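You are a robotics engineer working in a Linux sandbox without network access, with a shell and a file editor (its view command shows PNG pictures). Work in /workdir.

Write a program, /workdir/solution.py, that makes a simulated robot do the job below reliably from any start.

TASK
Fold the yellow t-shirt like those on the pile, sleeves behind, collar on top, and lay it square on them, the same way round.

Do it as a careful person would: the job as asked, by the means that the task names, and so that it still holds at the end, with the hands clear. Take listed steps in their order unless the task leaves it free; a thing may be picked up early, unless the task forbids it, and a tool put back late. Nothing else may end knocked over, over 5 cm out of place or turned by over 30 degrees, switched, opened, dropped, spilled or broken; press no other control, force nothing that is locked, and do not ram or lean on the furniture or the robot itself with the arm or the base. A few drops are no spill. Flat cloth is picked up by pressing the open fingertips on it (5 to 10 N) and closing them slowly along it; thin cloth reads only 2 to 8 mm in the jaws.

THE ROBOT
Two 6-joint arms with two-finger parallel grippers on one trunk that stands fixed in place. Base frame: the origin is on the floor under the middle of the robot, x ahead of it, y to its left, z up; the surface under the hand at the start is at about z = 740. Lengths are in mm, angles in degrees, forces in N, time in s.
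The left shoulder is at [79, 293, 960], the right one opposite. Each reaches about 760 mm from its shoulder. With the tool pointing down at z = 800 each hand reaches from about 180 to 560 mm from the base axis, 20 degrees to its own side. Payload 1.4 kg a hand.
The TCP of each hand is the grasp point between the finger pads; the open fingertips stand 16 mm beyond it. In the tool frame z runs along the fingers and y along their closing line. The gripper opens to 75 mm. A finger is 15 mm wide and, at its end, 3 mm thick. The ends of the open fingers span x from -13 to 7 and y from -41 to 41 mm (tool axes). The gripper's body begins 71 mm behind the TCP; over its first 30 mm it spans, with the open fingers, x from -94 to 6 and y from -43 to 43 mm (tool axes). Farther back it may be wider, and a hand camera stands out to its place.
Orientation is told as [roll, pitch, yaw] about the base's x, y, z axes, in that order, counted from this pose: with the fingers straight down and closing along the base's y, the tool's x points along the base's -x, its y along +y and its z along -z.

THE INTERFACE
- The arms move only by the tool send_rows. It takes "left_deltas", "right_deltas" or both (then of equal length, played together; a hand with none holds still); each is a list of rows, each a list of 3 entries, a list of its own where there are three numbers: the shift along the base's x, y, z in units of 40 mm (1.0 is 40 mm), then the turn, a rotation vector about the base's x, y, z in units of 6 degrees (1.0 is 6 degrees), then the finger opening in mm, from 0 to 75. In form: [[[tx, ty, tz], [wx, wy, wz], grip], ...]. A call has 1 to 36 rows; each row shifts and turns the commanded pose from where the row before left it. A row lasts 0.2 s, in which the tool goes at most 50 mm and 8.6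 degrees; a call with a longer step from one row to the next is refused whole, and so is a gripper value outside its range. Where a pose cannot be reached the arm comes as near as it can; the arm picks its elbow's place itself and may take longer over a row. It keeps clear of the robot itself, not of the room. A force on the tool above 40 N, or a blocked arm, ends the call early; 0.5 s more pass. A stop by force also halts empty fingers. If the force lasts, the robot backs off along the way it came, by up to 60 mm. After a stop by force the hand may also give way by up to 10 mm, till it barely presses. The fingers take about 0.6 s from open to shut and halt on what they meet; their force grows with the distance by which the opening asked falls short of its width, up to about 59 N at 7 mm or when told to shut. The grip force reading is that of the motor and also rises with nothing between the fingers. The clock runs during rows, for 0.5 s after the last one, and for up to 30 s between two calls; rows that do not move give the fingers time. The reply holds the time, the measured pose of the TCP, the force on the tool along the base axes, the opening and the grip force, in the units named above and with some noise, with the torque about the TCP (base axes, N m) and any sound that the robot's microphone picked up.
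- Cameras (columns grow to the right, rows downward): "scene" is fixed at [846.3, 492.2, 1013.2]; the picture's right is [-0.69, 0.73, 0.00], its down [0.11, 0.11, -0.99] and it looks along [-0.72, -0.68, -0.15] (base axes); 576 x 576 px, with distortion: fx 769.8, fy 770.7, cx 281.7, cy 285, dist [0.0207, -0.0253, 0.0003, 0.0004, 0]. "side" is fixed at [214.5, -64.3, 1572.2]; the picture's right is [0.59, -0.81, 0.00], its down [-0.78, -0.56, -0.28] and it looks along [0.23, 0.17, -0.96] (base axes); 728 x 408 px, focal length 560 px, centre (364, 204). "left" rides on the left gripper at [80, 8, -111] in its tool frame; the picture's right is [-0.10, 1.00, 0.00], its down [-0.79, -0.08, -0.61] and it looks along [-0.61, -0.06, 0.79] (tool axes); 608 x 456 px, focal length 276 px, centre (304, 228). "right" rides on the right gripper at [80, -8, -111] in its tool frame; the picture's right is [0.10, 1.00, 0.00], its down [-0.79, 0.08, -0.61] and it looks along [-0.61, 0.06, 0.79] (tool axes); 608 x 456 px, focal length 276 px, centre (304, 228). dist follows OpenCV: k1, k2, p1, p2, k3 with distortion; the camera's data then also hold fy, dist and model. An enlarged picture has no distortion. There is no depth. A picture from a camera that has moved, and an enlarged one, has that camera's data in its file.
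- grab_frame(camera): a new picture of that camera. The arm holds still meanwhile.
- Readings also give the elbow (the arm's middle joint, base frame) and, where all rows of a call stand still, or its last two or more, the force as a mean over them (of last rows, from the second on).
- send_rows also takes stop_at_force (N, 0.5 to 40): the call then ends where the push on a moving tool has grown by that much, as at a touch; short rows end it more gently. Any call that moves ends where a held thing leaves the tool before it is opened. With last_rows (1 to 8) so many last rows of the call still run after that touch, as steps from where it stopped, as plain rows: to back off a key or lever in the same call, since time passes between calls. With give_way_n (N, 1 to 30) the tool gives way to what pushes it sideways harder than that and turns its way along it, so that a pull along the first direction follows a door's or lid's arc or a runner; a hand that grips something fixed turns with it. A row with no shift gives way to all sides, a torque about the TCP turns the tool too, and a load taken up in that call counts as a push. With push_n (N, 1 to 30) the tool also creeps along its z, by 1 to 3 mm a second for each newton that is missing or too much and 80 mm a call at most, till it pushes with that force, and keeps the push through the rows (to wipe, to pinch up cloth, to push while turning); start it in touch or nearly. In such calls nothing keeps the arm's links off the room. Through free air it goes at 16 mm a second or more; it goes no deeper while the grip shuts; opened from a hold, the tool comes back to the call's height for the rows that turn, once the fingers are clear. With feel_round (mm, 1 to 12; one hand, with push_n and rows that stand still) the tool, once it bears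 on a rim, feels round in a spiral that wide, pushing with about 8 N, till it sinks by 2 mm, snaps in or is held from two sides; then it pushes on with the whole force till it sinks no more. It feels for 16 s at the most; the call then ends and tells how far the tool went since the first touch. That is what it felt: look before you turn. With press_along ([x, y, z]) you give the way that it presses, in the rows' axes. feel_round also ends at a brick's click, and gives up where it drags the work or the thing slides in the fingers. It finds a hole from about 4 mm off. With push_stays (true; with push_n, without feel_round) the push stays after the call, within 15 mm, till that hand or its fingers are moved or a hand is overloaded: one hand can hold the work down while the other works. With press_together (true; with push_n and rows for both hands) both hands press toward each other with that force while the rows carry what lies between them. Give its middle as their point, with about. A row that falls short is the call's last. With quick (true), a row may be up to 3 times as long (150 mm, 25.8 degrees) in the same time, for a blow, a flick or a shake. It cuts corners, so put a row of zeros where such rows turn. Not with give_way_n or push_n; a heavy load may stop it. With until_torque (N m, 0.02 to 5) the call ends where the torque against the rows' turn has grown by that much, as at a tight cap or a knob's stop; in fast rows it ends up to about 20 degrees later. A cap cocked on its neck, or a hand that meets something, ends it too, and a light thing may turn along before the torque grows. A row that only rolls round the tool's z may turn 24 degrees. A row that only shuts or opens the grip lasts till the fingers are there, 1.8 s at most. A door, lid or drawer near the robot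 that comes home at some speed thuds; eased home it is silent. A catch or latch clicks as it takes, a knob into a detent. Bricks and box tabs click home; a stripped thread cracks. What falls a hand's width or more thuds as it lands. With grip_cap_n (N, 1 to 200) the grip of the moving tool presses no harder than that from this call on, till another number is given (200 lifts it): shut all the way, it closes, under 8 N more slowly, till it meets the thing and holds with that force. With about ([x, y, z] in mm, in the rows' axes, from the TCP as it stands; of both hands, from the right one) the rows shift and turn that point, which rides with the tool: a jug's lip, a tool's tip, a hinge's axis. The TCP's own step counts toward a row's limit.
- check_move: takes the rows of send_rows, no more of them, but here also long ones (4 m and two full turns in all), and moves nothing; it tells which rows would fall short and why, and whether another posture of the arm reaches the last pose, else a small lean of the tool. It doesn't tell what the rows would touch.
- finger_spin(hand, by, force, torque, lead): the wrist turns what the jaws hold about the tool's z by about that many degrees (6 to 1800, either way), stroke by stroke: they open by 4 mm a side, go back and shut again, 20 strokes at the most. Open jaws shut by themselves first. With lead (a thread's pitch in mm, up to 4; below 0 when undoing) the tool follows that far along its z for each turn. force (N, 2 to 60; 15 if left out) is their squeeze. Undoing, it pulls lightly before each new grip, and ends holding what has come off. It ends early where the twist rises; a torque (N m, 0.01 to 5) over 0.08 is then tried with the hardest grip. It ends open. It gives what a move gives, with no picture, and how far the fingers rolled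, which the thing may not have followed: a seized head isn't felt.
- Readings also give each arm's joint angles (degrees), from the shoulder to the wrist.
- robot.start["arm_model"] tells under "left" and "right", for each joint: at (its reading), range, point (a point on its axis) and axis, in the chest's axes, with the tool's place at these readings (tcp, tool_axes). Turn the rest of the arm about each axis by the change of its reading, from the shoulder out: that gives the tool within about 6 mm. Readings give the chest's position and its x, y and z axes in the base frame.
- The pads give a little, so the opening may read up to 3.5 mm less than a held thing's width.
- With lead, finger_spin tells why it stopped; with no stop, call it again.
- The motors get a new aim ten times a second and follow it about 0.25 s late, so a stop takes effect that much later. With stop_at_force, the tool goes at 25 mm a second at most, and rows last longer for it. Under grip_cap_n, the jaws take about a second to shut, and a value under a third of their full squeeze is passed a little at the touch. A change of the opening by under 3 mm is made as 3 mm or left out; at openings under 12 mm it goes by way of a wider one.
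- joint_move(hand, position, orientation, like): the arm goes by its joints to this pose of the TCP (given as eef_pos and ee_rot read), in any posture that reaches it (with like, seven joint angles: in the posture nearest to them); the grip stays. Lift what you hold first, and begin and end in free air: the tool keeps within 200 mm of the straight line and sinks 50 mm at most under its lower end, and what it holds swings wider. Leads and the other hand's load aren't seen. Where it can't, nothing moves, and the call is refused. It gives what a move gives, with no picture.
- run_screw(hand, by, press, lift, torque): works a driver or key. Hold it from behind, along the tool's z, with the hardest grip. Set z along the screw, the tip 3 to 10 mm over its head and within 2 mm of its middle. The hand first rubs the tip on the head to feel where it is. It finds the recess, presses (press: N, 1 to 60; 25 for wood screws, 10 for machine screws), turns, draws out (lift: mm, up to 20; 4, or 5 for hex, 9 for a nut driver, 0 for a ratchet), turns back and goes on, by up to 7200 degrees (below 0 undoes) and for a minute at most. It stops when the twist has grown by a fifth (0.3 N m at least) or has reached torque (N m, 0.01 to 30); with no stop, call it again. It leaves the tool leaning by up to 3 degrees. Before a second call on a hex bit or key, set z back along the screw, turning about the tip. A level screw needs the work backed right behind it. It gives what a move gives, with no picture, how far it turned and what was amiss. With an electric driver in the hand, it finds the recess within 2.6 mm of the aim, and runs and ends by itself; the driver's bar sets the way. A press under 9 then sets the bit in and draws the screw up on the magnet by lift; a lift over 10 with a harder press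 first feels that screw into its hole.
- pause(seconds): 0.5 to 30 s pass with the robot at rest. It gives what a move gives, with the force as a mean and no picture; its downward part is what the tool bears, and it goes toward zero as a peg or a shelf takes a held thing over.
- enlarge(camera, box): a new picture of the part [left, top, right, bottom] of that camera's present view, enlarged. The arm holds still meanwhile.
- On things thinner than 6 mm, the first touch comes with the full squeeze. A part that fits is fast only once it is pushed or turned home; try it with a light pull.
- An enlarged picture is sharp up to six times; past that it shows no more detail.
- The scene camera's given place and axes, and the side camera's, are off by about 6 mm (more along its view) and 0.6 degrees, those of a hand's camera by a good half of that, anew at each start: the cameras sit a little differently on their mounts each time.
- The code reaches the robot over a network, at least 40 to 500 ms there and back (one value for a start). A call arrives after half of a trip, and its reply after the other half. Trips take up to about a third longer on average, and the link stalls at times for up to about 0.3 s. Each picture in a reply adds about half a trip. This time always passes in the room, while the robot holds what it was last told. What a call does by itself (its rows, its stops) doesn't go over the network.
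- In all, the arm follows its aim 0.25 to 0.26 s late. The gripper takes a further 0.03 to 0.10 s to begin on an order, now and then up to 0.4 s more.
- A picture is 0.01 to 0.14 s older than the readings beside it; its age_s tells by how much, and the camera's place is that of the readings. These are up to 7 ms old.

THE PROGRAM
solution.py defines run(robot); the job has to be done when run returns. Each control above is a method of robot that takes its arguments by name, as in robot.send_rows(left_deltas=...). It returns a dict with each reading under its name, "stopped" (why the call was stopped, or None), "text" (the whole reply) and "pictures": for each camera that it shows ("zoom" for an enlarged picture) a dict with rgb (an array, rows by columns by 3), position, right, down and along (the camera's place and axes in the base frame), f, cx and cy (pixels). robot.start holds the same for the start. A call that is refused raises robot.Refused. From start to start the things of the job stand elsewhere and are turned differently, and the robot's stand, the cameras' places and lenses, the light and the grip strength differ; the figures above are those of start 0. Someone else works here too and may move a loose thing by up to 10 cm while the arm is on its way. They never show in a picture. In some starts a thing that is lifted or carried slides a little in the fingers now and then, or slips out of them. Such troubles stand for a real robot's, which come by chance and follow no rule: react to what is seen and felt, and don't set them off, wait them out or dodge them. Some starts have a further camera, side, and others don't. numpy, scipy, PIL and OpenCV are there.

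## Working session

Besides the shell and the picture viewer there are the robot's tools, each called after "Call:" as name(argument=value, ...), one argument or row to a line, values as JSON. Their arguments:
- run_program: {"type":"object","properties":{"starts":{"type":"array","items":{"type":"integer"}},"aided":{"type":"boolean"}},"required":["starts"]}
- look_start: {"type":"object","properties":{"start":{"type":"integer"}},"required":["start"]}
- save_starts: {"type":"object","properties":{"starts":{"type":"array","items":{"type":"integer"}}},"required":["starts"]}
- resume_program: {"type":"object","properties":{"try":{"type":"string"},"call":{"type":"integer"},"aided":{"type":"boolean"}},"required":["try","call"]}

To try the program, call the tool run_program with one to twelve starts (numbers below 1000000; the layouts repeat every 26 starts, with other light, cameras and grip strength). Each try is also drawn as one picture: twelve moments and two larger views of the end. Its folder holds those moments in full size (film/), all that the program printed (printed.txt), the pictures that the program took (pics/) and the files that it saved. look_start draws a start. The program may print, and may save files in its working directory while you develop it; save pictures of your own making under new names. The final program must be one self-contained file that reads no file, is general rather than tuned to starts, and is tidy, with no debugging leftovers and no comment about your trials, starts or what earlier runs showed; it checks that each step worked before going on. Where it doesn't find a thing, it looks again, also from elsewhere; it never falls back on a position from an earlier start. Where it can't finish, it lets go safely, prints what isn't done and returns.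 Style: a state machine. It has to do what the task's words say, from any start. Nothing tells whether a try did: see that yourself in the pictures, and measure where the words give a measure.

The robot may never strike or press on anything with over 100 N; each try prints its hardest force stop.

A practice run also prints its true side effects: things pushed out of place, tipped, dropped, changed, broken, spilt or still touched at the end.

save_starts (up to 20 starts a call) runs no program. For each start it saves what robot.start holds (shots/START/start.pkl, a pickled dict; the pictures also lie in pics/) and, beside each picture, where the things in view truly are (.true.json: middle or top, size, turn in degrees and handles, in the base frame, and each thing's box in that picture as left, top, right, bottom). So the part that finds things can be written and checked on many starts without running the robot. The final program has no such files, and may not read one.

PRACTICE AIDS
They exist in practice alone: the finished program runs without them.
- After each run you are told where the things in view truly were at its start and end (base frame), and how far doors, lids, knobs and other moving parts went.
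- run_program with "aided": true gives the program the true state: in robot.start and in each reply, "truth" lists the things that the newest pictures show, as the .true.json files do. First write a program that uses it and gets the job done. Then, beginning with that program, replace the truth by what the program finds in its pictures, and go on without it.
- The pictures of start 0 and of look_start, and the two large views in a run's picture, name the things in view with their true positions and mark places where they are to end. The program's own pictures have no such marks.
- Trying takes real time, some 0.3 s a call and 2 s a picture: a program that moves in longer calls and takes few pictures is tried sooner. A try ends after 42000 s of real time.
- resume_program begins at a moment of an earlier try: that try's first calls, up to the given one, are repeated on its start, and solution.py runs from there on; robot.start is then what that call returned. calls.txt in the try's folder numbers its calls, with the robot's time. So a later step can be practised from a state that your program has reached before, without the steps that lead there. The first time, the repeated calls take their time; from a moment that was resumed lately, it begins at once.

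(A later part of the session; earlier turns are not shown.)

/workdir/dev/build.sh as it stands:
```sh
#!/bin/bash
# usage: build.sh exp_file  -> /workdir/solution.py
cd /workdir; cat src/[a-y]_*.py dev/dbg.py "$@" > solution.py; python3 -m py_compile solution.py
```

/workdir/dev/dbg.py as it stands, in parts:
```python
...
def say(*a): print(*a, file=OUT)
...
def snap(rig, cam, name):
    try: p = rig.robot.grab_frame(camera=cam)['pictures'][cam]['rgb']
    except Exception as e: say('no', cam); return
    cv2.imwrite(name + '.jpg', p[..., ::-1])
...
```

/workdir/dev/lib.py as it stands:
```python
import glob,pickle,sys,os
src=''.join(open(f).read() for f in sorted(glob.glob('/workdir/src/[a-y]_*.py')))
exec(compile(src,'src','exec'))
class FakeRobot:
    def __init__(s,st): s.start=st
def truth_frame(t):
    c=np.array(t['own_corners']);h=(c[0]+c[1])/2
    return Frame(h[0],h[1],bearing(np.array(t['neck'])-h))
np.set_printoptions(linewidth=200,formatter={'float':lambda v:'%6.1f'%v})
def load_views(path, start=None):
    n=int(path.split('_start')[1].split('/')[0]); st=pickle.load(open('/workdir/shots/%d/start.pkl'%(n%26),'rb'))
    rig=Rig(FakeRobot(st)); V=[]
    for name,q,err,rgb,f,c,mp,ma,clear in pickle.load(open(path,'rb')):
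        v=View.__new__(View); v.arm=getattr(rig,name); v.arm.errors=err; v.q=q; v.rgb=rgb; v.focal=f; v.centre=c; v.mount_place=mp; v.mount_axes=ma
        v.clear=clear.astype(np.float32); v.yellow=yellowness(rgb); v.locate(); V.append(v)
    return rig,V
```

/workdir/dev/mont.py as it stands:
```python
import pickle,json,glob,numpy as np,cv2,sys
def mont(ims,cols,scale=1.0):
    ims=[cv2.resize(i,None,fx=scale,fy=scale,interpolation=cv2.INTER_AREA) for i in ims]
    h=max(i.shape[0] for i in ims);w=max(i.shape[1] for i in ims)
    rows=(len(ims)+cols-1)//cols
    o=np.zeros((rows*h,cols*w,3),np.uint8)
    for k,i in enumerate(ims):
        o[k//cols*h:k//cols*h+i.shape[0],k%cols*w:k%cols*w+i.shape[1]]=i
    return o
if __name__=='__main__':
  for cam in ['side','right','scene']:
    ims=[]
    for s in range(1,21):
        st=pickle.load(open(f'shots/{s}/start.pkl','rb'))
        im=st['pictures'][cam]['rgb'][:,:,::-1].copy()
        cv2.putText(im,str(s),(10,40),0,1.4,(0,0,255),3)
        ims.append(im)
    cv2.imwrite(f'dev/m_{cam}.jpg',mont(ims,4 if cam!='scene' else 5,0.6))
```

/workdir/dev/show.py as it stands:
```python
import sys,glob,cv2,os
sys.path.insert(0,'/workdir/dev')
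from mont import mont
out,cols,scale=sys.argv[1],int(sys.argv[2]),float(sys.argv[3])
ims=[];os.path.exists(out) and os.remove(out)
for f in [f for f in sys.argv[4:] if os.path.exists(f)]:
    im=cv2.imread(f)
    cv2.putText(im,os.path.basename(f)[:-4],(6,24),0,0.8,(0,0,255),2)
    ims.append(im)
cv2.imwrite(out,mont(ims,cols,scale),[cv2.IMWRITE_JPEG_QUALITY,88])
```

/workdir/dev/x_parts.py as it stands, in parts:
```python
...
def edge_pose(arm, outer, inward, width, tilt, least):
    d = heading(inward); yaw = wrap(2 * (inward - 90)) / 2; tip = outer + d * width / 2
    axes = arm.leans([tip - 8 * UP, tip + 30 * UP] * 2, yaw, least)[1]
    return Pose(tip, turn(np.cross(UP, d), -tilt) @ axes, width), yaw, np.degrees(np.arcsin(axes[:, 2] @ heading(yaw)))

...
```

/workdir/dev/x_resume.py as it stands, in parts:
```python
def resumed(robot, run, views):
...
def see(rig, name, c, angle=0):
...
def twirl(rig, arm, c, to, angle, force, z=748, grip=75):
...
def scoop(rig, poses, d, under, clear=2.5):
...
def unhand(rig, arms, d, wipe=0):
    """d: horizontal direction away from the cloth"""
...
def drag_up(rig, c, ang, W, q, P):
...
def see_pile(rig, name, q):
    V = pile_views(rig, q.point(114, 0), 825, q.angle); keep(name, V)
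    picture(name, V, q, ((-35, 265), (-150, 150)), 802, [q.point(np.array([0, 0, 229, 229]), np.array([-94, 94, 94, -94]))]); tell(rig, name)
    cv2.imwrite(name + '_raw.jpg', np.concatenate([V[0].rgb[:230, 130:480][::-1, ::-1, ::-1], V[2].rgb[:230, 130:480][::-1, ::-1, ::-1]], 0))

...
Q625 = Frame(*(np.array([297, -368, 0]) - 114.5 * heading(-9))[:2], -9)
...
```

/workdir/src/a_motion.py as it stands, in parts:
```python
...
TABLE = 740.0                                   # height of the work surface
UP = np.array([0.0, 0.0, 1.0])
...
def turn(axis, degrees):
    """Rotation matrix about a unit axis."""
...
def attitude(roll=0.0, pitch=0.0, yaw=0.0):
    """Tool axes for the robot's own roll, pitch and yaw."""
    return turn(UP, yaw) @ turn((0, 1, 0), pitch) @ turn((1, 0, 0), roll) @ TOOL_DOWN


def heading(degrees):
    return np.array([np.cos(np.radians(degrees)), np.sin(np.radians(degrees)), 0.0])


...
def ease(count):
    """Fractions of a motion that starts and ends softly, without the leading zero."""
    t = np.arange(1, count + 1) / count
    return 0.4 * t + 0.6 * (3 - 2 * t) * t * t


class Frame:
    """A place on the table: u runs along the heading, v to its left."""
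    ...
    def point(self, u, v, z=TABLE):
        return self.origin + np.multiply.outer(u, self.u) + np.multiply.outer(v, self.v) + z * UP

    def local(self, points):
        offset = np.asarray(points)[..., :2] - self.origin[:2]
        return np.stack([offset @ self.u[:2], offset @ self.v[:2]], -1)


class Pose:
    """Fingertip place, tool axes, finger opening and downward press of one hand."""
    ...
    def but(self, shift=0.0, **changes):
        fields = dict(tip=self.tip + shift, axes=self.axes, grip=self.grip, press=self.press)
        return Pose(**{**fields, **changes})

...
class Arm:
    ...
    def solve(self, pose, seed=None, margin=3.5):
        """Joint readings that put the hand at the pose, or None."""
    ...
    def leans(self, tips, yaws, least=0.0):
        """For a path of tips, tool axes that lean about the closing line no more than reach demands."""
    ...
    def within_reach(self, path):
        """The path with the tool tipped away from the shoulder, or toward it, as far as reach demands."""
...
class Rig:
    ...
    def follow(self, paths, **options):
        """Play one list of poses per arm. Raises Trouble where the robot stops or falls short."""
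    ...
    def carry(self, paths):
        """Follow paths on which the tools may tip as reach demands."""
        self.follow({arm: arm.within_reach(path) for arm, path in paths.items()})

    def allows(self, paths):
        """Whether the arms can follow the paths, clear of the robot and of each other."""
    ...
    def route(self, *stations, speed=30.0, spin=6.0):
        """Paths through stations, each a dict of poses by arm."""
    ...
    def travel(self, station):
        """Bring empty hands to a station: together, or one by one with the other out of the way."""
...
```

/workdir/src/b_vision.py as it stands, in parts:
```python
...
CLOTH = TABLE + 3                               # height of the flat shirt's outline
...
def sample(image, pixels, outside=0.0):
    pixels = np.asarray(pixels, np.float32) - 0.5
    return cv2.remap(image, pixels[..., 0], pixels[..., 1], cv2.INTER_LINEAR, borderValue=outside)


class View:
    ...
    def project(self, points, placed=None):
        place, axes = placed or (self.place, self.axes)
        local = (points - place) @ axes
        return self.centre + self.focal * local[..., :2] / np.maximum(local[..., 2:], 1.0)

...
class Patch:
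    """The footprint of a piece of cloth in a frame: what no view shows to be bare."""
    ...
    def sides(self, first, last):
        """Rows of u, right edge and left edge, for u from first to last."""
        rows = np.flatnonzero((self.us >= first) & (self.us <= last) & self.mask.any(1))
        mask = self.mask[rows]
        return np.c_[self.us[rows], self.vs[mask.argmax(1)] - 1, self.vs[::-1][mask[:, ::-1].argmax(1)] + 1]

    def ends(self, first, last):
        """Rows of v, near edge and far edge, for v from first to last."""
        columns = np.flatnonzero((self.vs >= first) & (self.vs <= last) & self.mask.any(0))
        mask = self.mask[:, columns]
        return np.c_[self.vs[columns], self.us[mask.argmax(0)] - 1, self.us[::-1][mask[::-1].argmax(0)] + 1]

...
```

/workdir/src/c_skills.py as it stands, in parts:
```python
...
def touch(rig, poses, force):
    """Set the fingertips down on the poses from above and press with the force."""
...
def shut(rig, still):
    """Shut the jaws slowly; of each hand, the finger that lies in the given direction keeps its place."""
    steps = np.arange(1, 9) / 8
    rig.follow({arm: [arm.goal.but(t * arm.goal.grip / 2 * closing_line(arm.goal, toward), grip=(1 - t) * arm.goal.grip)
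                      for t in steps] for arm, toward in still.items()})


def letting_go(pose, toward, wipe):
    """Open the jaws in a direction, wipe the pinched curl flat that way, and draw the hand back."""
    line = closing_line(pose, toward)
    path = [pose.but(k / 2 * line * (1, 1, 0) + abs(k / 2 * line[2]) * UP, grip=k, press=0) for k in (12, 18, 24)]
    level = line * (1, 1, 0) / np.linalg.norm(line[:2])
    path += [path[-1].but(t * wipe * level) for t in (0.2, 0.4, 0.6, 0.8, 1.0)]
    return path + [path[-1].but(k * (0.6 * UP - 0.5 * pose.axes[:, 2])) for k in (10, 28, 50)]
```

View /workdir/dev/v.jpg

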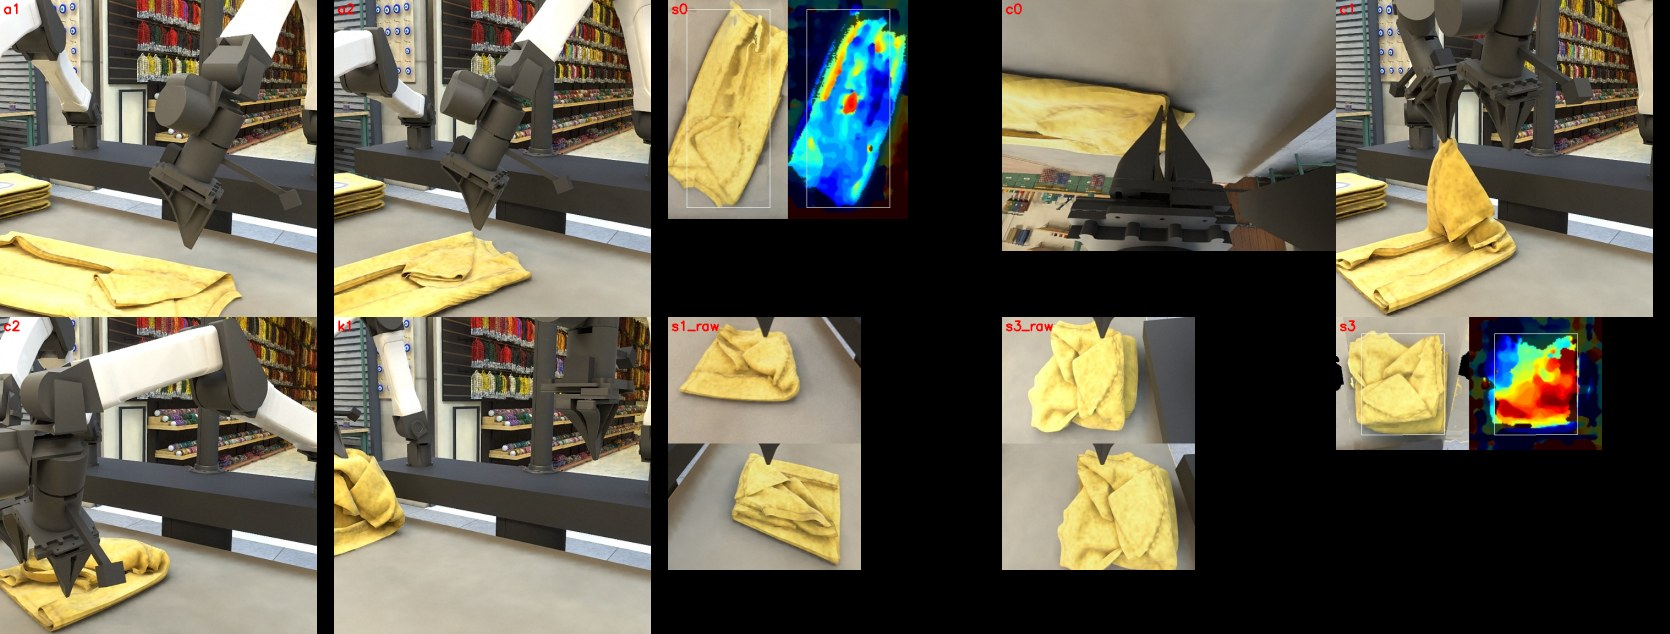

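```bash
cd /workdir; cat >> dev/x_resume.py <<'E'

def collar_fold2(rig, f, tips, P):
    """tips: u of the collar tips, v of the neck"""
    g = P['g']; poses, yaws, leans = {}, {}, {}
    for a in rig.arms:
        inward = f.angle - a.side * P['ang']; outer = f.point(tips[0] - P['back'], tips[1] + a.side * P['v'], CLOTH) - 5 * heading(inward)
        poses[a], yaws[a], leans[a] = edge_pose(a, outer, inward, g, 2.5, 0)
    say('leans', leans.values(), yaws.values())
    rig.travel({a: a.within_reach([p.but(45 * UP)])[0] for a, p in poses.items()})
    touch(rig, poses, 6); shut(rig, {a: -f.u for a in poses}); say('PINCH collar', rig.left.gap, rig.right.gap)
    snap(rig, 'right', 'c0')
    T = ease(20); paths = {}
    for a in poses:
        u0, v0 = f.local(a.goal.tip); z0 = a.goal.tip[2]; r = (u0 - P['end']) / 2; paths[a] = []
        for t in T:
            x = np.pi * t; tip = f.point(u0 - r + r * np.cos(x), v0 - t * tips[1] + a.side * P['spread'] * np.sin(min(x * 2, np.pi / 2)), z0 + P['h'] * np.sin(x) ** P['pw'] + P['zend'] * t)
            paths[a].append(Pose(tip, turn(f.v, -P['rend'] * t) @ attitude(0, -(leans[a] + t * (P['lend'] - leans[a])), yaws[a] + t * (f.angle - a.side * P['yend'] - yaws[a])), 0))
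        paths[a] = a.within_reach(paths[a])
    say('allowed', rig.allows(paths))
    rig.follow({a: p[:10] for a, p in paths.items()}); snap(rig, 'scene', 'c1')
    rig.follow({a: p[10:] for a, p in paths.items()}); snap(rig, 'scene', 'c2'); snap(rig, 'right', 'c3'); say('GAPS', rig.left.gap, rig.right.gap)
    rig.carry({a: letting_go(a.goal, -f.u, P['wipe']) for a in poses})
    return f.point(105, 0)

def end_flip(rig, c, ang, L, P):
    f = Frame(*(c - L / 2 * heading(ang))[:2], ang); v = P['v']; g = P['g']
    def axes(a, roll): return turn(f.v, -roll) @ attitude(0, -27, f.angle - a.side * 90)
    for roll in range(P['roll'], -1, -5):
        cl = turn(f.v, -roll) @ f.u
        poses = {a: Pose(f.point(-10, a.side * v, TABLE + 3) + cl * g / 2, axes(a, roll), g) for a in rig.arms}
        if rig.allows({a: [p.but(50 * UP), p.but(-4 * UP, press=4), p.but(30 * f.u - 4 * UP, press=4)] for a, p in poses.items()}): break
    say('flip roll', roll)
    rig.travel({a: p.but(55 * UP) for a, p in poses.items()}); scoop(rig, poses, f.u, P['under'], P['clear']); snap(rig, 'right', 'c0')
    def station(u, z, roll): return {a: Pose(f.point(u, a.side * (v + 2), z), axes(a, roll), 0) for a in rig.arms}
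    rig.carry(rig.route(station(40, 830, roll / 2), station(10, 950, 0), speed=20)); snap(rig, 'scene', 'c1')
    rig.carry(rig.route(station(90, 905, -10), station(200, 768, -25), speed=18)); snap(rig, 'scene', 'c2'); snap(rig, 'right', 'c3')
    unhand(rig, rig.arms, f.u)
    return f.point(115, 0)
E
cat > dev/e11.py <<'E'

@guarded
def run(robot):
    if robot.start.get('clock', 0) < 140 and not os.environ.get('ALT'):
        rig = resumed(robot, '015_start625', 'e_two'); f = Frame(276, 22.3, -2.24)
        c = collar_fold2(rig, f, (446, 11), dict(g=32, back=13, v=70, ang=135, end=12, spread=2, h=165, pw=1, zend=26, lend=27, yend=80, rend=15, wipe=25))
        c, a, L, W = see(rig, 's1', c + (20, 0, 0))
        twirl(rig, rig.left, c, np.array([390., 0, 740]), -172 - a - 9, 3)
        c, a, L, W = see(rig, 's2', np.array([390., 0, 740]))
    else:
        rig = resumed(robot, '015_start625', 'g_half'); c, a, L, W = np.array([421., 20, 740]), -5.6, 219, 204
        twirl(rig, rig.left, c, np.array([400., 10, 740]), -172 - a, 3)
        c, a, L, W = see(rig, 's1', np.array([400., 10, 740]))
        c = end_flip(rig, c, a, L, dict(v=66, g=45, roll=40, under=42, clear=0.5))
        c, a, L, W = see(rig, 's2', c)
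    drag_up(rig, c, a, W, Frame(*Q625.point(0, -15)[:2], -9), dict(lean=45, under=20, high=900, drop=15))
    see_pile(rig, 's3', Q625)
E
dev/build.sh dev/x_parts.py dev/x_resume.py dev/e11.py; for A in "" 1; do ALT=$A python3 dev/dry.py 625; grep -v '^  #' /tmp/dry/000_start625/out.txt | grep -v 'TRUTH\|RELIEF\|no scene'| cut -c1-150 | head -5; done
```

```text
dry 625 sim 83 s, real 2 s
leans dict_values([np.float64(56.00000000000001), np.float64(53.99999999999999)]) dict_values([-47.24000000000001, 42.75999999999999])
PINCH collar 3.5 3.5
allowed True
GAPS 3.5 3.5
touch z 733.0751933739824
dry 625 sim 82 s, real 3 s
touch z 732.3140020078683
flip roll 40
touch dz [np.float64(-5.8), np.float64(-5.8)]
raised dz [np.float64(-5.6), np.float64(-5.6)]
slid dz [np.float64(-11.4), np.float64(-11.5)]
```

Call:
resume_program(
  try="015_start625",
  call=106,
  aided=true,
)

```text
start 625: the program ran to its end; ended at 237 s after 80 calls; force stops 0; side effects: none; picture: runs/021_start625/film.png
truly, at the start (base frame, mm): yellow t-shirt middle [446.0, 55.0, 742.0], its own corners (two of the hem, then the upper outer ends) [[226.0, -126.0, 742.0], [204.0, 206.0, 742.0], [544.0, 315.0, 743.0], [577.0, -189.0, 743.0]], the middle of its top edge [648.0, 69.0, 742.0], 100% lying open; folded yellow t-shirt middle [297.0, -369.0, 792.0], turned -99.0 degrees; folded yellow t-shirt middle [299.0, -382.0, 771.0], turned -98.0 degrees; folded yellow t-shirt middle [305.0, -378.0, 750.0], turned -101.0 degrees
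truly, at the end (base frame, mm): yellow t-shirt middle [292.0, -348.0, 810.0], its own corners (two of the hem, then the upper outer ends) [[378.0, -284.0, 801.0], [326.0, -420.0, 820.0], [322.0, -336.0, 809.0], [283.0, -337.0, 809.0]], the middle of its top edge [409.0, -393.0, 804.0], 31% lying open; folded yellow t-shirt middle [295.0, -380.0, 792.0], turned -97.0 degrees; folded yellow t-shirt middle [299.0, -382.0, 771.0], turned -98.0 degrees; folded yellow t-shirt middle [305.0, -378.0, 750.0], turned -101.0 degrees
```

Call:
resume_program(
  try="015_start625",
  call=132,
  aided=true,
)

```text
start 625: the program ran to its end; ended at 194 s after 32 calls; force stops 1, the hardest at 42 N; side effects: wj tee is still touched; picture: runs/022_start625/film.png
truly, at the start (base frame, mm): yellow t-shirt middle [446.0, 55.0, 742.0], its own corners (two of the hem, then the upper outer ends) [[226.0, -126.0, 742.0], [204.0, 206.0, 742.0], [544.0, 315.0, 743.0], [577.0, -189.0, 743.0]], the middle of its top edge [648.0, 69.0, 742.0], 100% lying open; folded yellow t-shirt middle [297.0, -369.0, 792.0], turned -99.0 degrees; folded yellow t-shirt middle [299.0, -382.0, 771.0], turned -98.0 degrees; folded yellow t-shirt middle [305.0, -378.0, 750.0], turned -101.0 degrees
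truly, at the end (base frame, mm): yellow t-shirt middle [413.0, 16.0, 751.0], its own corners (two of the hem, then the upper outer ends) [[303.0, 50.0, 743.0], [327.0, -82.0, 749.0], [392.0, 64.0, 752.0], [401.0, -30.0, 745.0]], the middle of its top edge [317.0, -29.0, 742.0], 29% lying open; folded yellow t-shirt middle [305.0, -378.0, 750.0], turned -101.0 degrees; folded yellow t-shirt middle [297.0, -369.0, 792.0], turned -99.0 degrees; folded yellow t-shirt middle [299.0, -382.0, 771.0], turned -98.0 degrees
TROUBLE stopped in row 7 (right hand): the force on the tool passed its limit at 42 N (the readings are from after the stop); the commanded pose is now the me
```

```bash
cd /workdir; F=""; for R in $(ls -d runs/*|tail -2); do grep -v '^  #' $R/out.txt | grep -v 'dz\|RELIEF' | cut -c1-200; F="$F $R/c0.jpg $R/c1.jpg $R/c2.jpg $R/c3.jpg $R/s1_raw.jpg $R/s2_raw.jpg $R/s3_raw.jpg $R/s3.jpg"; done; python3 dev/show.py dev/v.jpg 4 0.55 $F
```

```text
leans dict_values([np.float64(56.00000000000001), np.float64(53.99999999999999)]) dict_values([-47.24000000000001, 42.75999999999999])
PINCH collar 3.0 2.0
allowed True
GAPS 2.8 1.8
TRUTH s1 [[290.0, -61.0, 753.0], [301.0, 65.0, 748.0], [338.0, -12.0, 749.0], [367.0, 15.0, 745.0]] [218.0, 11.0, 742.0] 785.0 0.32
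SEE s1 [330.9 15.2 740.0] 0.0 244 214 fill 0.9
touch z 739.4233344224122
TRUTH s2 [[416.0, 88.0, 753.0], [434.0, -39.0, 749.0], [381.0, 30.0, 745.0], [361.0, -2.0, 745.0]] [500.0, 32.0, 742.0] 785.0 0.32
SEE s2 [387.6 3.5 740.0] 17.3 239 219 fill 0.89
scoop right 45 0
PINCH scoop [7.5]
grip at 69.81139182547541
TRUTH s3 [[378.0, -284.0, 801.0], [326.0, -420.0, 820.0], [322.0, -336.0, 809.0], [283.0, -337.0, 809.0]] [409.0, -393.0, 804.0] 839.0 0.31
touch z 737.189277262171
TRUTH s1 [[280.0, 45.0, 742.0], [327.0, -84.0, 749.0], [391.0, 63.0, 751.0], [401.0, -30.0, 745.0]] [315.0, -32.0, 742.0] 783.0 0.3
SEE s1 [403.9 12.7 740.0] 19.4 217 207 fill 0.94
flip roll 30
Traceback (most recent call last):
  File "solution.py", line 1069, in run
    try: f(robot)
         ~^^^^^^^
  File "solution.py", line 1185, in run
    c = end_flip(rig, c, a, L, dict(v=66, g=45, roll=40, under=42, clear=0.5))
  File "solution.py", line 1166, in end_flip
    rig.travel({a: p.but(55 * UP) for a, p in poses.items()}); scoop(rig, poses, f.u, P['under'], P['clear']); snap(rig, 'right', 'c0')
                                                               ~~~~~^^^^^^^^^^^^^^^^^^^^^^^^^^^^^^^^^^^^^^^^^
  File "solution.py", line 1006, in scoop
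    rig.go({a: a.goal.but(d * (12 + under)) for a in poses}, speed=6)
    ~~~~~~^^^^^^^^^^^^^^^^^^^^^^^^^^^^^^^^^^^^^^^^^^^^^^^^^^^^^^^^^^^
  File "solution.py", line 316, in go
    self.follow(self.route(*stations, speed=speed, spin=spin))
    ~~~~~~~~~~~^^^^^^^^^^^^^^^^^^^^^^^^^^^^^^^^^^^^^^^^^^^^^^^
  File "solution.py", line 273, in follow
    raise Trouble(str(reply["stopped"] or short[0]))
<run_path>.Trouble: stopped in row 7 (right hand): the force on the tool passed its limit at 42 N (the readings are from after the stop); the commanded pose is now the measured one
```

View /workdir/dev/v.jpg

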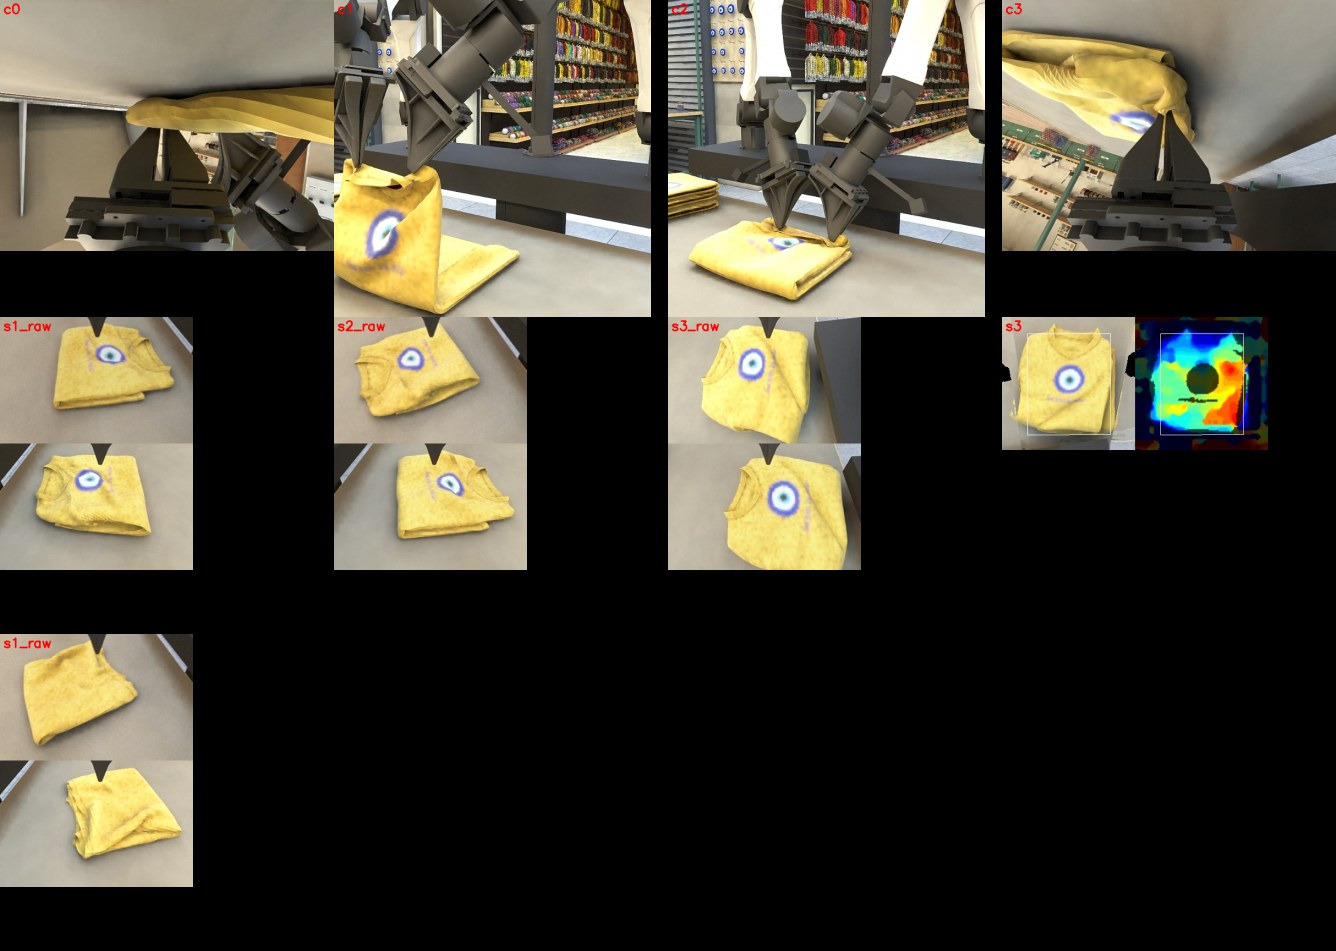

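```bash
cd /workdir; R=runs/021_start625; python3 dev/show.py dev/v.jpg 3 1.3 $R/s1.jpg $R/s2.jpg $R/s3.jpg $R/s1_raw.jpg $R/s2_raw.jpg $R/s3_raw.jpg; grep '^  #' $R/out.txt | cut -c1-175 | sed -n '3,14p;18,28p;32,48p'
```

```text
  #4 send_ t=132.6 l [693.7 94.2 804.5] [-6.8 -54.0 -38.3] g32.0 F[-8.5 2.5 2.1] r [692.3 -49.6 812.4] [-1.0 -55.4 45.6] g32.0 F[-8.3 -1.5 0.7]  
  #5 send_ t=133.6 l [694.0 93.5 782.5] [-6.8 -54.0 -38.5] g32.0 F[-5.2 1.0 1.2] r [692.1 -49.2 785.9] [-1.1 -55.2 46.1] g32.0 F[0.4 -0.3 0.8]  
  #6 send_ t=134.6 l [696.4 93.3 784.0] [-6.3 -54.6 -38.9] g32.0 F[-6.4 2.6 1.7]  
  #7 send_ t=135.7 l [694.9 91.5 782.7] [-7.1 -54.5 -39.0] g32.0 F[-9.7 2.0 2.4]  
  #8 send_ t=138.4 l [692.2 92.6 751.8] [-7.6 -53.5 -38.4] g32.0 F[-3.9 1.2 6.3] r [692.5 -48.3 759.2] [-0.8 -55.5 45.8] g32.0 F[2.8 -0.6 6.2]  
  #9 send_ t=139.6 l [692.8 92.6 751.3] [-7.6 -53.5 -38.3] g32.1 F[-8.1 2.2 8.1] r [692.2 -49.2 757.8] [-1.0 -55.7 45.9] g32.0 F[0.7 -0.3 9.1]  
  #10 send_ t=140.4 r [691.9 -49.0 758.1] [-0.7 -55.5 45.8] g32.0 F[-5.6 -1.6 7.0]  
  #11 send_ t=142.9 l [688.3 85.5 752.7] [-6.6 -54.6 -38.6] g3.0 F[7.7 0.4 4.7] r [687.4 -41.1 760.4] [-2.9 -56.6 46.7] g2.0 F[5.1 1.0 4.9]  
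  #14 send_ t=146.4 l [485.9 80.9 932.4] [6.7 -44.5 -66.9] g2.9 F[2.7 -1.2 0.1] r [480.0 -36.2 932.9] [-12.2 -44.7 71.7] g1.8 F[1.7 1.7 -0.5]  
  #16 send_ t=149.4 l [281.9 86.1 774.3] [14.4 -27.7 -86.3] g2.8 F[0.6 0.2 2.6] r [279.0 -32.8 779.9] [-18.1 -29.3 89.7] g1.8 F[0.5 -0.2 2.4]  
  #19 send_ t=152.9 l [253.6 84.2 838.5] [18.3 -29.7 -87.9] g24.2 F[-0.8 1.1 -1.6] r [243.8 -30.1 838.7] [-20.2 -30.7 90.3] g23.8 F[0.1 -0.6 -0.6]  
  #21 send_ t=155.0 l [367.6 155.2 958.3] [1.1 -16.5 -86.6] g0.0 F[-3.0 1.8 -0.5] r [374.7 -107.7 956.3] [-4.3 -19.0 93.0] g0.0 F[-3.1 -1.2 -1.5]  
  #31 send_ t=164.9 l [329.7 15.9 793.4] [1.8 -1.1 48.8] g74.8 F[0.7 0.9 0.1]  
  #32 send_ t=166.0 l [334.3 12.3 793.8] [0.6 -1.2 48.8] g74.8 F[-2.7 2.5 0.3]  
  #33 send_ t=168.5 l [332.0 15.6 766.4] [1.2 -1.6 48.8] g74.8 F[0.9 0.1 1.9]  
  #34 send_ t=169.4 l [333.0 15.9 763.7] [1.6 -1.5 48.8] g74.7 F[-4.6 1.6 2.5]  
  #35 send_ t=170.3 l [333.1 14.9 763.1] [1.5 -1.5 48.5] g74.7 F[-2.6 3.0 4.4]  
  #36 send_ t=177.4 l [391.7 10.3 765.4] [-2.1 1.8 -130.7] g74.7 F[2.2 -2.5 3.6]  
  #37 send_ t=178.9 l [396.8 5.8 816.6] [-0.1 1.5 -132.5] g74.8 F[-0.6 1.6 -0.6]  
  #39 send_ t=182.9 l [349.0 141.4 958.7] [-1.0 -15.5 -87.3] g0.0 F[3.1 -2.2 1.4] r [356.9 -127.6 954.2] [-2.4 -18.6 93.2] g0.0 F[3.3 0.4 0.9]  
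  #43 send_ t=184.8 l [421.5 141.1 959.9] [-0.3 -16.0 -86.6] g0.0 F[-1.9 1.5 -2.1] r [429.0 -126.8 954.1] [-3.0 -18.7 93.8] g0.0 F[-3.4 -1.9 -1.6]  
  #47 send_ t=189.5 l [328.3 252.1 971.1] [1.2 1.3 1.8] g0.0 F[3.4 -0.6 0.8] r [332.9 -246.8 964.3] [0.8 -0.6 4.3] g0.0 F[2.7 1.2 0.7]  
  #50 send_ t=192.2 r [421.8 -103.8 845.2] [43.2 -3.8 19.8] g55.0 F[-4.6 -0.5 0.0]  
  #54 send_ t=197.8 r [426.9 -100.9 773.2] [44.7 -5.1 19.9] g55.0 F[-1.8 -0.3 1.5]  
  #55 send_ t=198.9 r [422.0 -100.2 774.7] [44.9 -3.5 19.8] g55.0 F[1.1 -0.5 -0.9]  
  #56 send_ t=200.8 r [414.3 -73.6 772.6] [44.6 -3.9 19.6] g55.0 F[3.4 -1.2 -1.4]  
  #57 send_ t=208.3 r [409.0 -71.5 772.9] [44.7 -2.8 19.6] g7.5 F[1.2 -0.8 0.0]  
  #59 send_ t=212.9 r [299.6 -295.7 912.5] [45.0 -3.7 -6.8] g7.4 F[2.2 -0.9 -1.1]  
  #62 send_ t=215.6 r [288.4 -380.1 897.2] [44.7 -4.0 -7.0] g7.4 F[-1.3 3.2 -1.5]  
  #65 send_ t=218.5 r [278.0 -458.1 832.9] [45.1 -3.7 -7.2] g7.4 F[-1.0 4.1 -0.1]  
  #67 send_ t=221.3 r [264.3 -503.8 888.8] [38.4 -11.2 -5.9] g30.2 F[1.4 -2.1 -0.3]  
  #69 send_ t=226.0 l [330.6 250.6 970.7] [1.3 0.7 2.8] g0.0 F[3.2 -0.5 0.8] r [229.6 -310.3 1024.0] [12.5 -2.3 -91.4] g0.0 F[0.3 -1.5 1.5]  
  #73 send_ t=228.1 r [317.3 -335.7 1024.1] [6.7 -1.1 -92.5] g0.0 F[-1.4 1.1 -2.8]  
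  #76 send_ t=234.5 r [300.3 -397.1 1027.1] [-7.0 -1.7 66.8] g0.0 F[1.1 -1.3 0.7]  
  #79 send_ t=236.4 r [212.7 -373.9 1022.5] [-10.9 -2.1 67.8] g0.0 F[0.2 -1.7 1.8]  
```

View /workdir/dev/v.jpg

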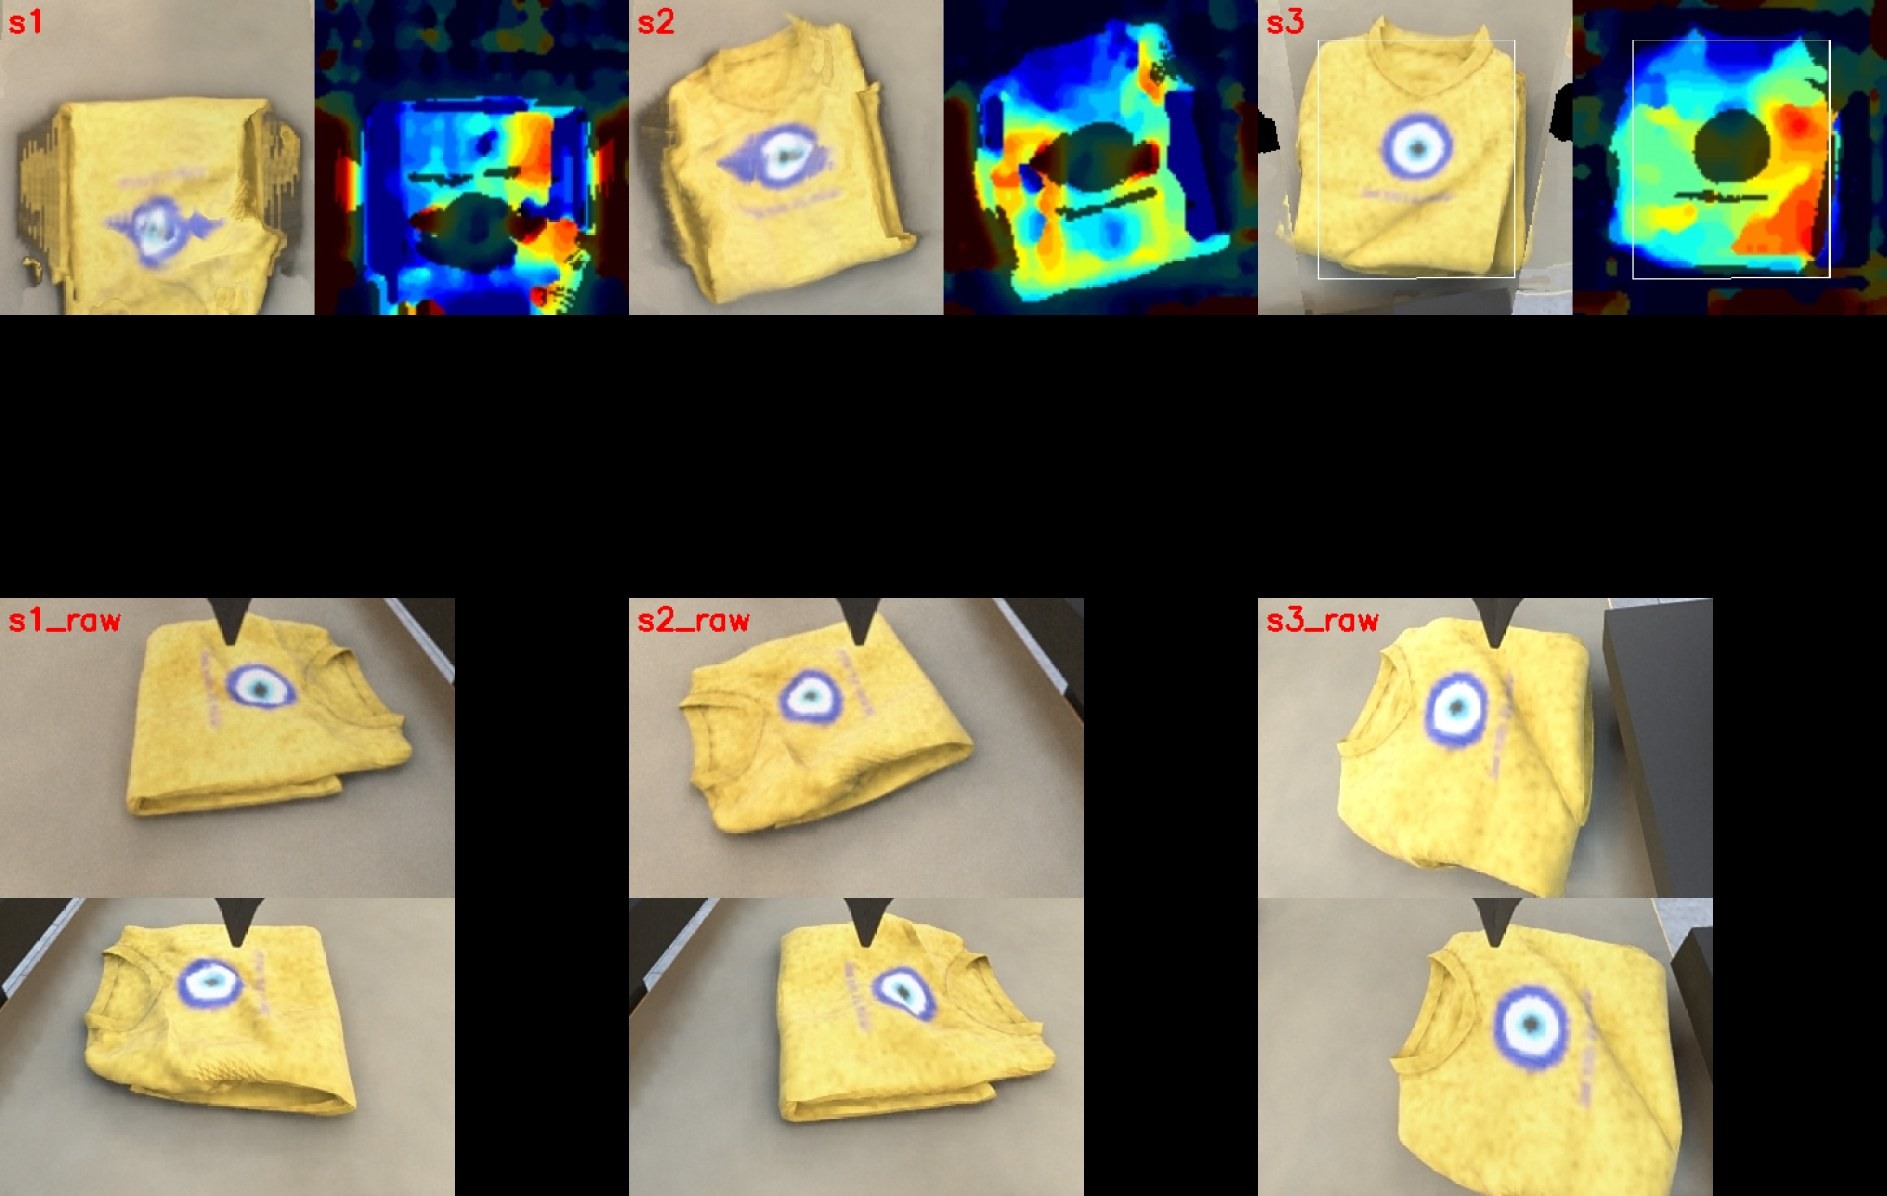

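```bash
cd /workdir; cat > dev/t_pile2.py <<'E'
import sys,re,ast; sys.path.insert(0,'dev')
from lib import *
from mont import mont
def rect(mask, us, vs):
    iu, iv = np.nonzero(mask)
    return cv2.minAreaRect(np.c_[us[iu], vs[iv]].astype(np.float32))
def badge(views, near, z):
    f = Frame(*near[:2], 0); g = np.arange(-170, 171, 1.5); pts = f.point(*np.meshgrid(g, g, indexing='ij'), z)
    A, b, R = 0, 0, []
    for v in views:
        px = v.project(pts); rgb = sample(v.rgb, px).astype(float); clear = sample(v.clear, px) > .99
        blue = ((rgb[..., 2] - rgb[..., 0]) / (rgb.max(2) + 25) > 0.1) & clear
        cs = cv2.findContours(blue.astype(np.uint8), cv2.RETR_EXTERNAL, cv2.CHAIN_APPROX_NONE)[0]
        if not cs: continue
        c = cv2.convexHull(max(cs, key=cv2.contourArea)); m = cv2.drawContours(np.zeros(blue.shape, np.uint8), [c], 0, 1, -1) > 0
        ring = (cv2.dilate(m.astype(np.uint8), np.ones((9, 9), np.uint8)) > 0) & ~m
        ok = clear[ring].mean(); yl = (sample(v.yellow, px)[ring] > .3).mean()
        d = pts[m].mean(0) - v.place; d /= np.linalg.norm(d); M = np.eye(3) - np.outer(d, d)
        R.append((round(m.sum() * 2.25), round(ok, 2), round(yl, 2)))
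        if ok > .97: A = A + M; b = b + M @ v.place
    return np.linalg.solve(A, b), R
ims=[]
for d in sorted(glob.glob('runs/015_*')):
    t=[ast.literal_eval(l[5:]) for l in open(d+'/out.txt') if l.startswith('PILE')][0]
    rig,V=load_views(d+'/v_pile.pkl'); c=np.array(t['centre']); q=Frame(*c[:2],t['yaw']+90)
    p,R=badge(V,c,790); print(d[-3:], c, q.angle, 'badge', q.local(p), round(p[2],1), R)
    for z in (p[2]-4, 798):
        pa=Patch(V,q,(0,0),z,((-180,180),(-180,180)))
        print('   ', round(z), 'ends', np.median(pa.ends(-70,70)[:,1:],0), 'sides', np.median(pa.sides(-90,90)[:,1:],0), 'slopes', [round(np.degrees(np.polyfit(x[:,0],x[:,k],1)[0])*s,1) for x,s in ((pa.sides(-90,90),1),(pa.ends(-70,70),-1)) for k in (1,2)])
    if len(ims)<8: ims+= [v.rgb[:330,:,::-1].copy() for v in V]
cv2.imwrite('dev/v.jpg',mont(ims,4,0.6))
E
python3 dev/t_pile2.py
```

```text
625 [ 297.0 -369.0  792.0] -9.0 badge [ -13.4   -2.1] 802.7 [(4090, np.float64(1.0), np.float64(0.62)), (4059, np.float64(1.0), np.float64(0.63)), (4100, np.float64(1.0), np.float64(0.63)), (4082, np.float64(1.0), np.float64(0.62))]
    799 ends [-109.0   97.0] sides [ -95.0   85.0] slopes [np.float64(-1.6), np.float64(0.6), np.float64(-0.8), np.float64(-0.2)]
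    798 ends [-109.0   97.0] sides [ -97.0   83.0] slopes [np.float64(-1.6), np.float64(0.4), np.float64(-0.8), np.float64(-0.2)]
654 [ 444.0 -409.0  792.0] -14.0 badge [ -10.6    3.3] 798.2 [(4050, np.float64(1.0), np.float64(0.57)), (4036, np.float64(1.0), np.float64(0.59)), (4048, np.float64(1.0), np.float64(0.57)), (4064, np.float64(1.0), np.float64(0.58))]
    794 ends [-107.0   99.0] sides [ -89.0   89.0] slopes [np.float64(-1.2), np.float64(1.2), np.float64(0.9), np.float64(0.4)]
    798 ends [-105.0   97.0] sides [ -87.0   89.0] slopes [np.float64(-1.0), np.float64(2.0), np.float64(0.9), np.float64(0.2)]
681 [ 368.0 -347.0  792.0] -6.0 badge [ -10.0   -1.2] 799.1 [(3964, np.float64(1.0), np.float64(0.63)), (3917, np.float64(1.0), np.float64(0.63)), (3960, np.float64(1.0), np.float64(0.63)), (3974, np.float64(1.0), np.float64(0.64))]
    795 ends [-107.0   99.0] sides [ -95.0   85.0] slopes [np.float64(-1.9), np.float64(0.7), np.float64(-0.6), np.float64(0.4)]
    798 ends [-105.0   97.0] sides [ -93.0   85.0] slopes [np.float64(-2.0), np.float64(0.9), np.float64(-0.3), np.float64(0.4)]
711 [ 415.0 -348.0  792.0] -17.0 badge [  -1.2   12.3] 801.0 [(3978, np.float64(1.0), np.float64(0.62)), (3960, np.float64(1.0), np.float64(0.64)), (3974, np.float64(1.0), np.float64(0.65)), (3989, np.float64(1.0), np.float64(0.64))]
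    797 ends [ -99.0  109.0] sides [ -81.0   97.0] slopes [np.float64(-0.7), np.float64(3.9), np.float64(2.7), np.float64(-0.5)]
    798 ends [ -97.0  109.0] sides [ -79.0   97.0] slopes [np.float64(-0.8), np.float64(3.9), np.float64(2.7), np.float64(-0.6)]
738 [ 399.0 -399.0  792.0] -5.0 badge [  -4.5    1.8] 800.2 [(4043, np.float64(1.0), np.float64(0.62)), (4054, np.float64(1.0), np.float64(0.62)), (4059, np.float64(1.0), np.float64(0.62)), (4012, np.float64(1.0), np.float64(0.61))]
    796 ends [ -99.0  105.0] sides [ -91.0   89.0] slopes [np.float64(-2.3), np.float64(1.8), np.float64(-0.0), np.float64(-0.4)]
    798 ends [ -99.0  103.0] sides [ -91.0   89.0] slopes [np.float64(-2.4), np.float64(2.2), np.float64(-0.1), np.float64(-0.4)]
764 [ 399.0 -399.0  792.0] -5.0 badge [  -3.7    2.6] 800.8 [(3868, np.float64(1.0), np.float64(0.62)), (3872, np.float64(1.0), np.float64(0.63)), (3917, np.float64(1.0), np.float64(0.64)), (3913, np.float64(1.0), np.float64(0.62))]
    797 ends [ -99.0  109.0] sides [ -91.0   91.0] slopes [np.float64(-2.7), np.float64(2.2), np.float64(-0.1), np.float64(-0.1)]
    798 ends [ -99.0  107.0] sides [ -91.0   91.0] slopes [np.float64(-2.8), np.float64(2.2), np.float64(-0.2), np.float64(-0.3)]
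793 [ 371.0 -384.0  792.0] 0.0 badge [ -11.8    2.4] 804.7 [(3951, np.float64(1.0), np.float64(0.62)), (3908, np.float64(1.0), np.float64(0.63)), (3976, np.float64(1.0), np.float64(0.64)), (4023, np.float64(1.0), np.float64(0.63))]
    801 ends [-105.0   97.0] sides [ -87.0   89.0] slopes [np.float64(-0.6), np.float64(2.5), np.float64(1.1), np.float64(0.1)]
    798 ends [-105.0   97.0] sides [ -89.0   89.0] slopes [np.float64(-0.7), np.float64(2.2), np.float64(1.1), np.float64(0.2)]
821 [ 388.0 -470.0  792.0] -1.0 badge [ -15.1   -2.9] 797.8 [(3989, np.float64(0.95), np.float64(0.64)), (3928, np.float64(1.0), np.float64(0.63)), (4046, np.float64(1.0), np.float64(0.64)), (4050, np.float64(1.0), np.float64(0.64))]
    794 ends [-107.0   91.0] sides [ -93.0   81.0] slopes [np.float64(2.3), np.float64(0.1), np.float64(-0.2), np.float64(0.4)]
    798 ends [-107.0   89.0] sides [ -93.0   81.0] slopes [np.float64(2.7), np.float64(0.5), np.float64(-0.1), np.float64(0.0)]
```

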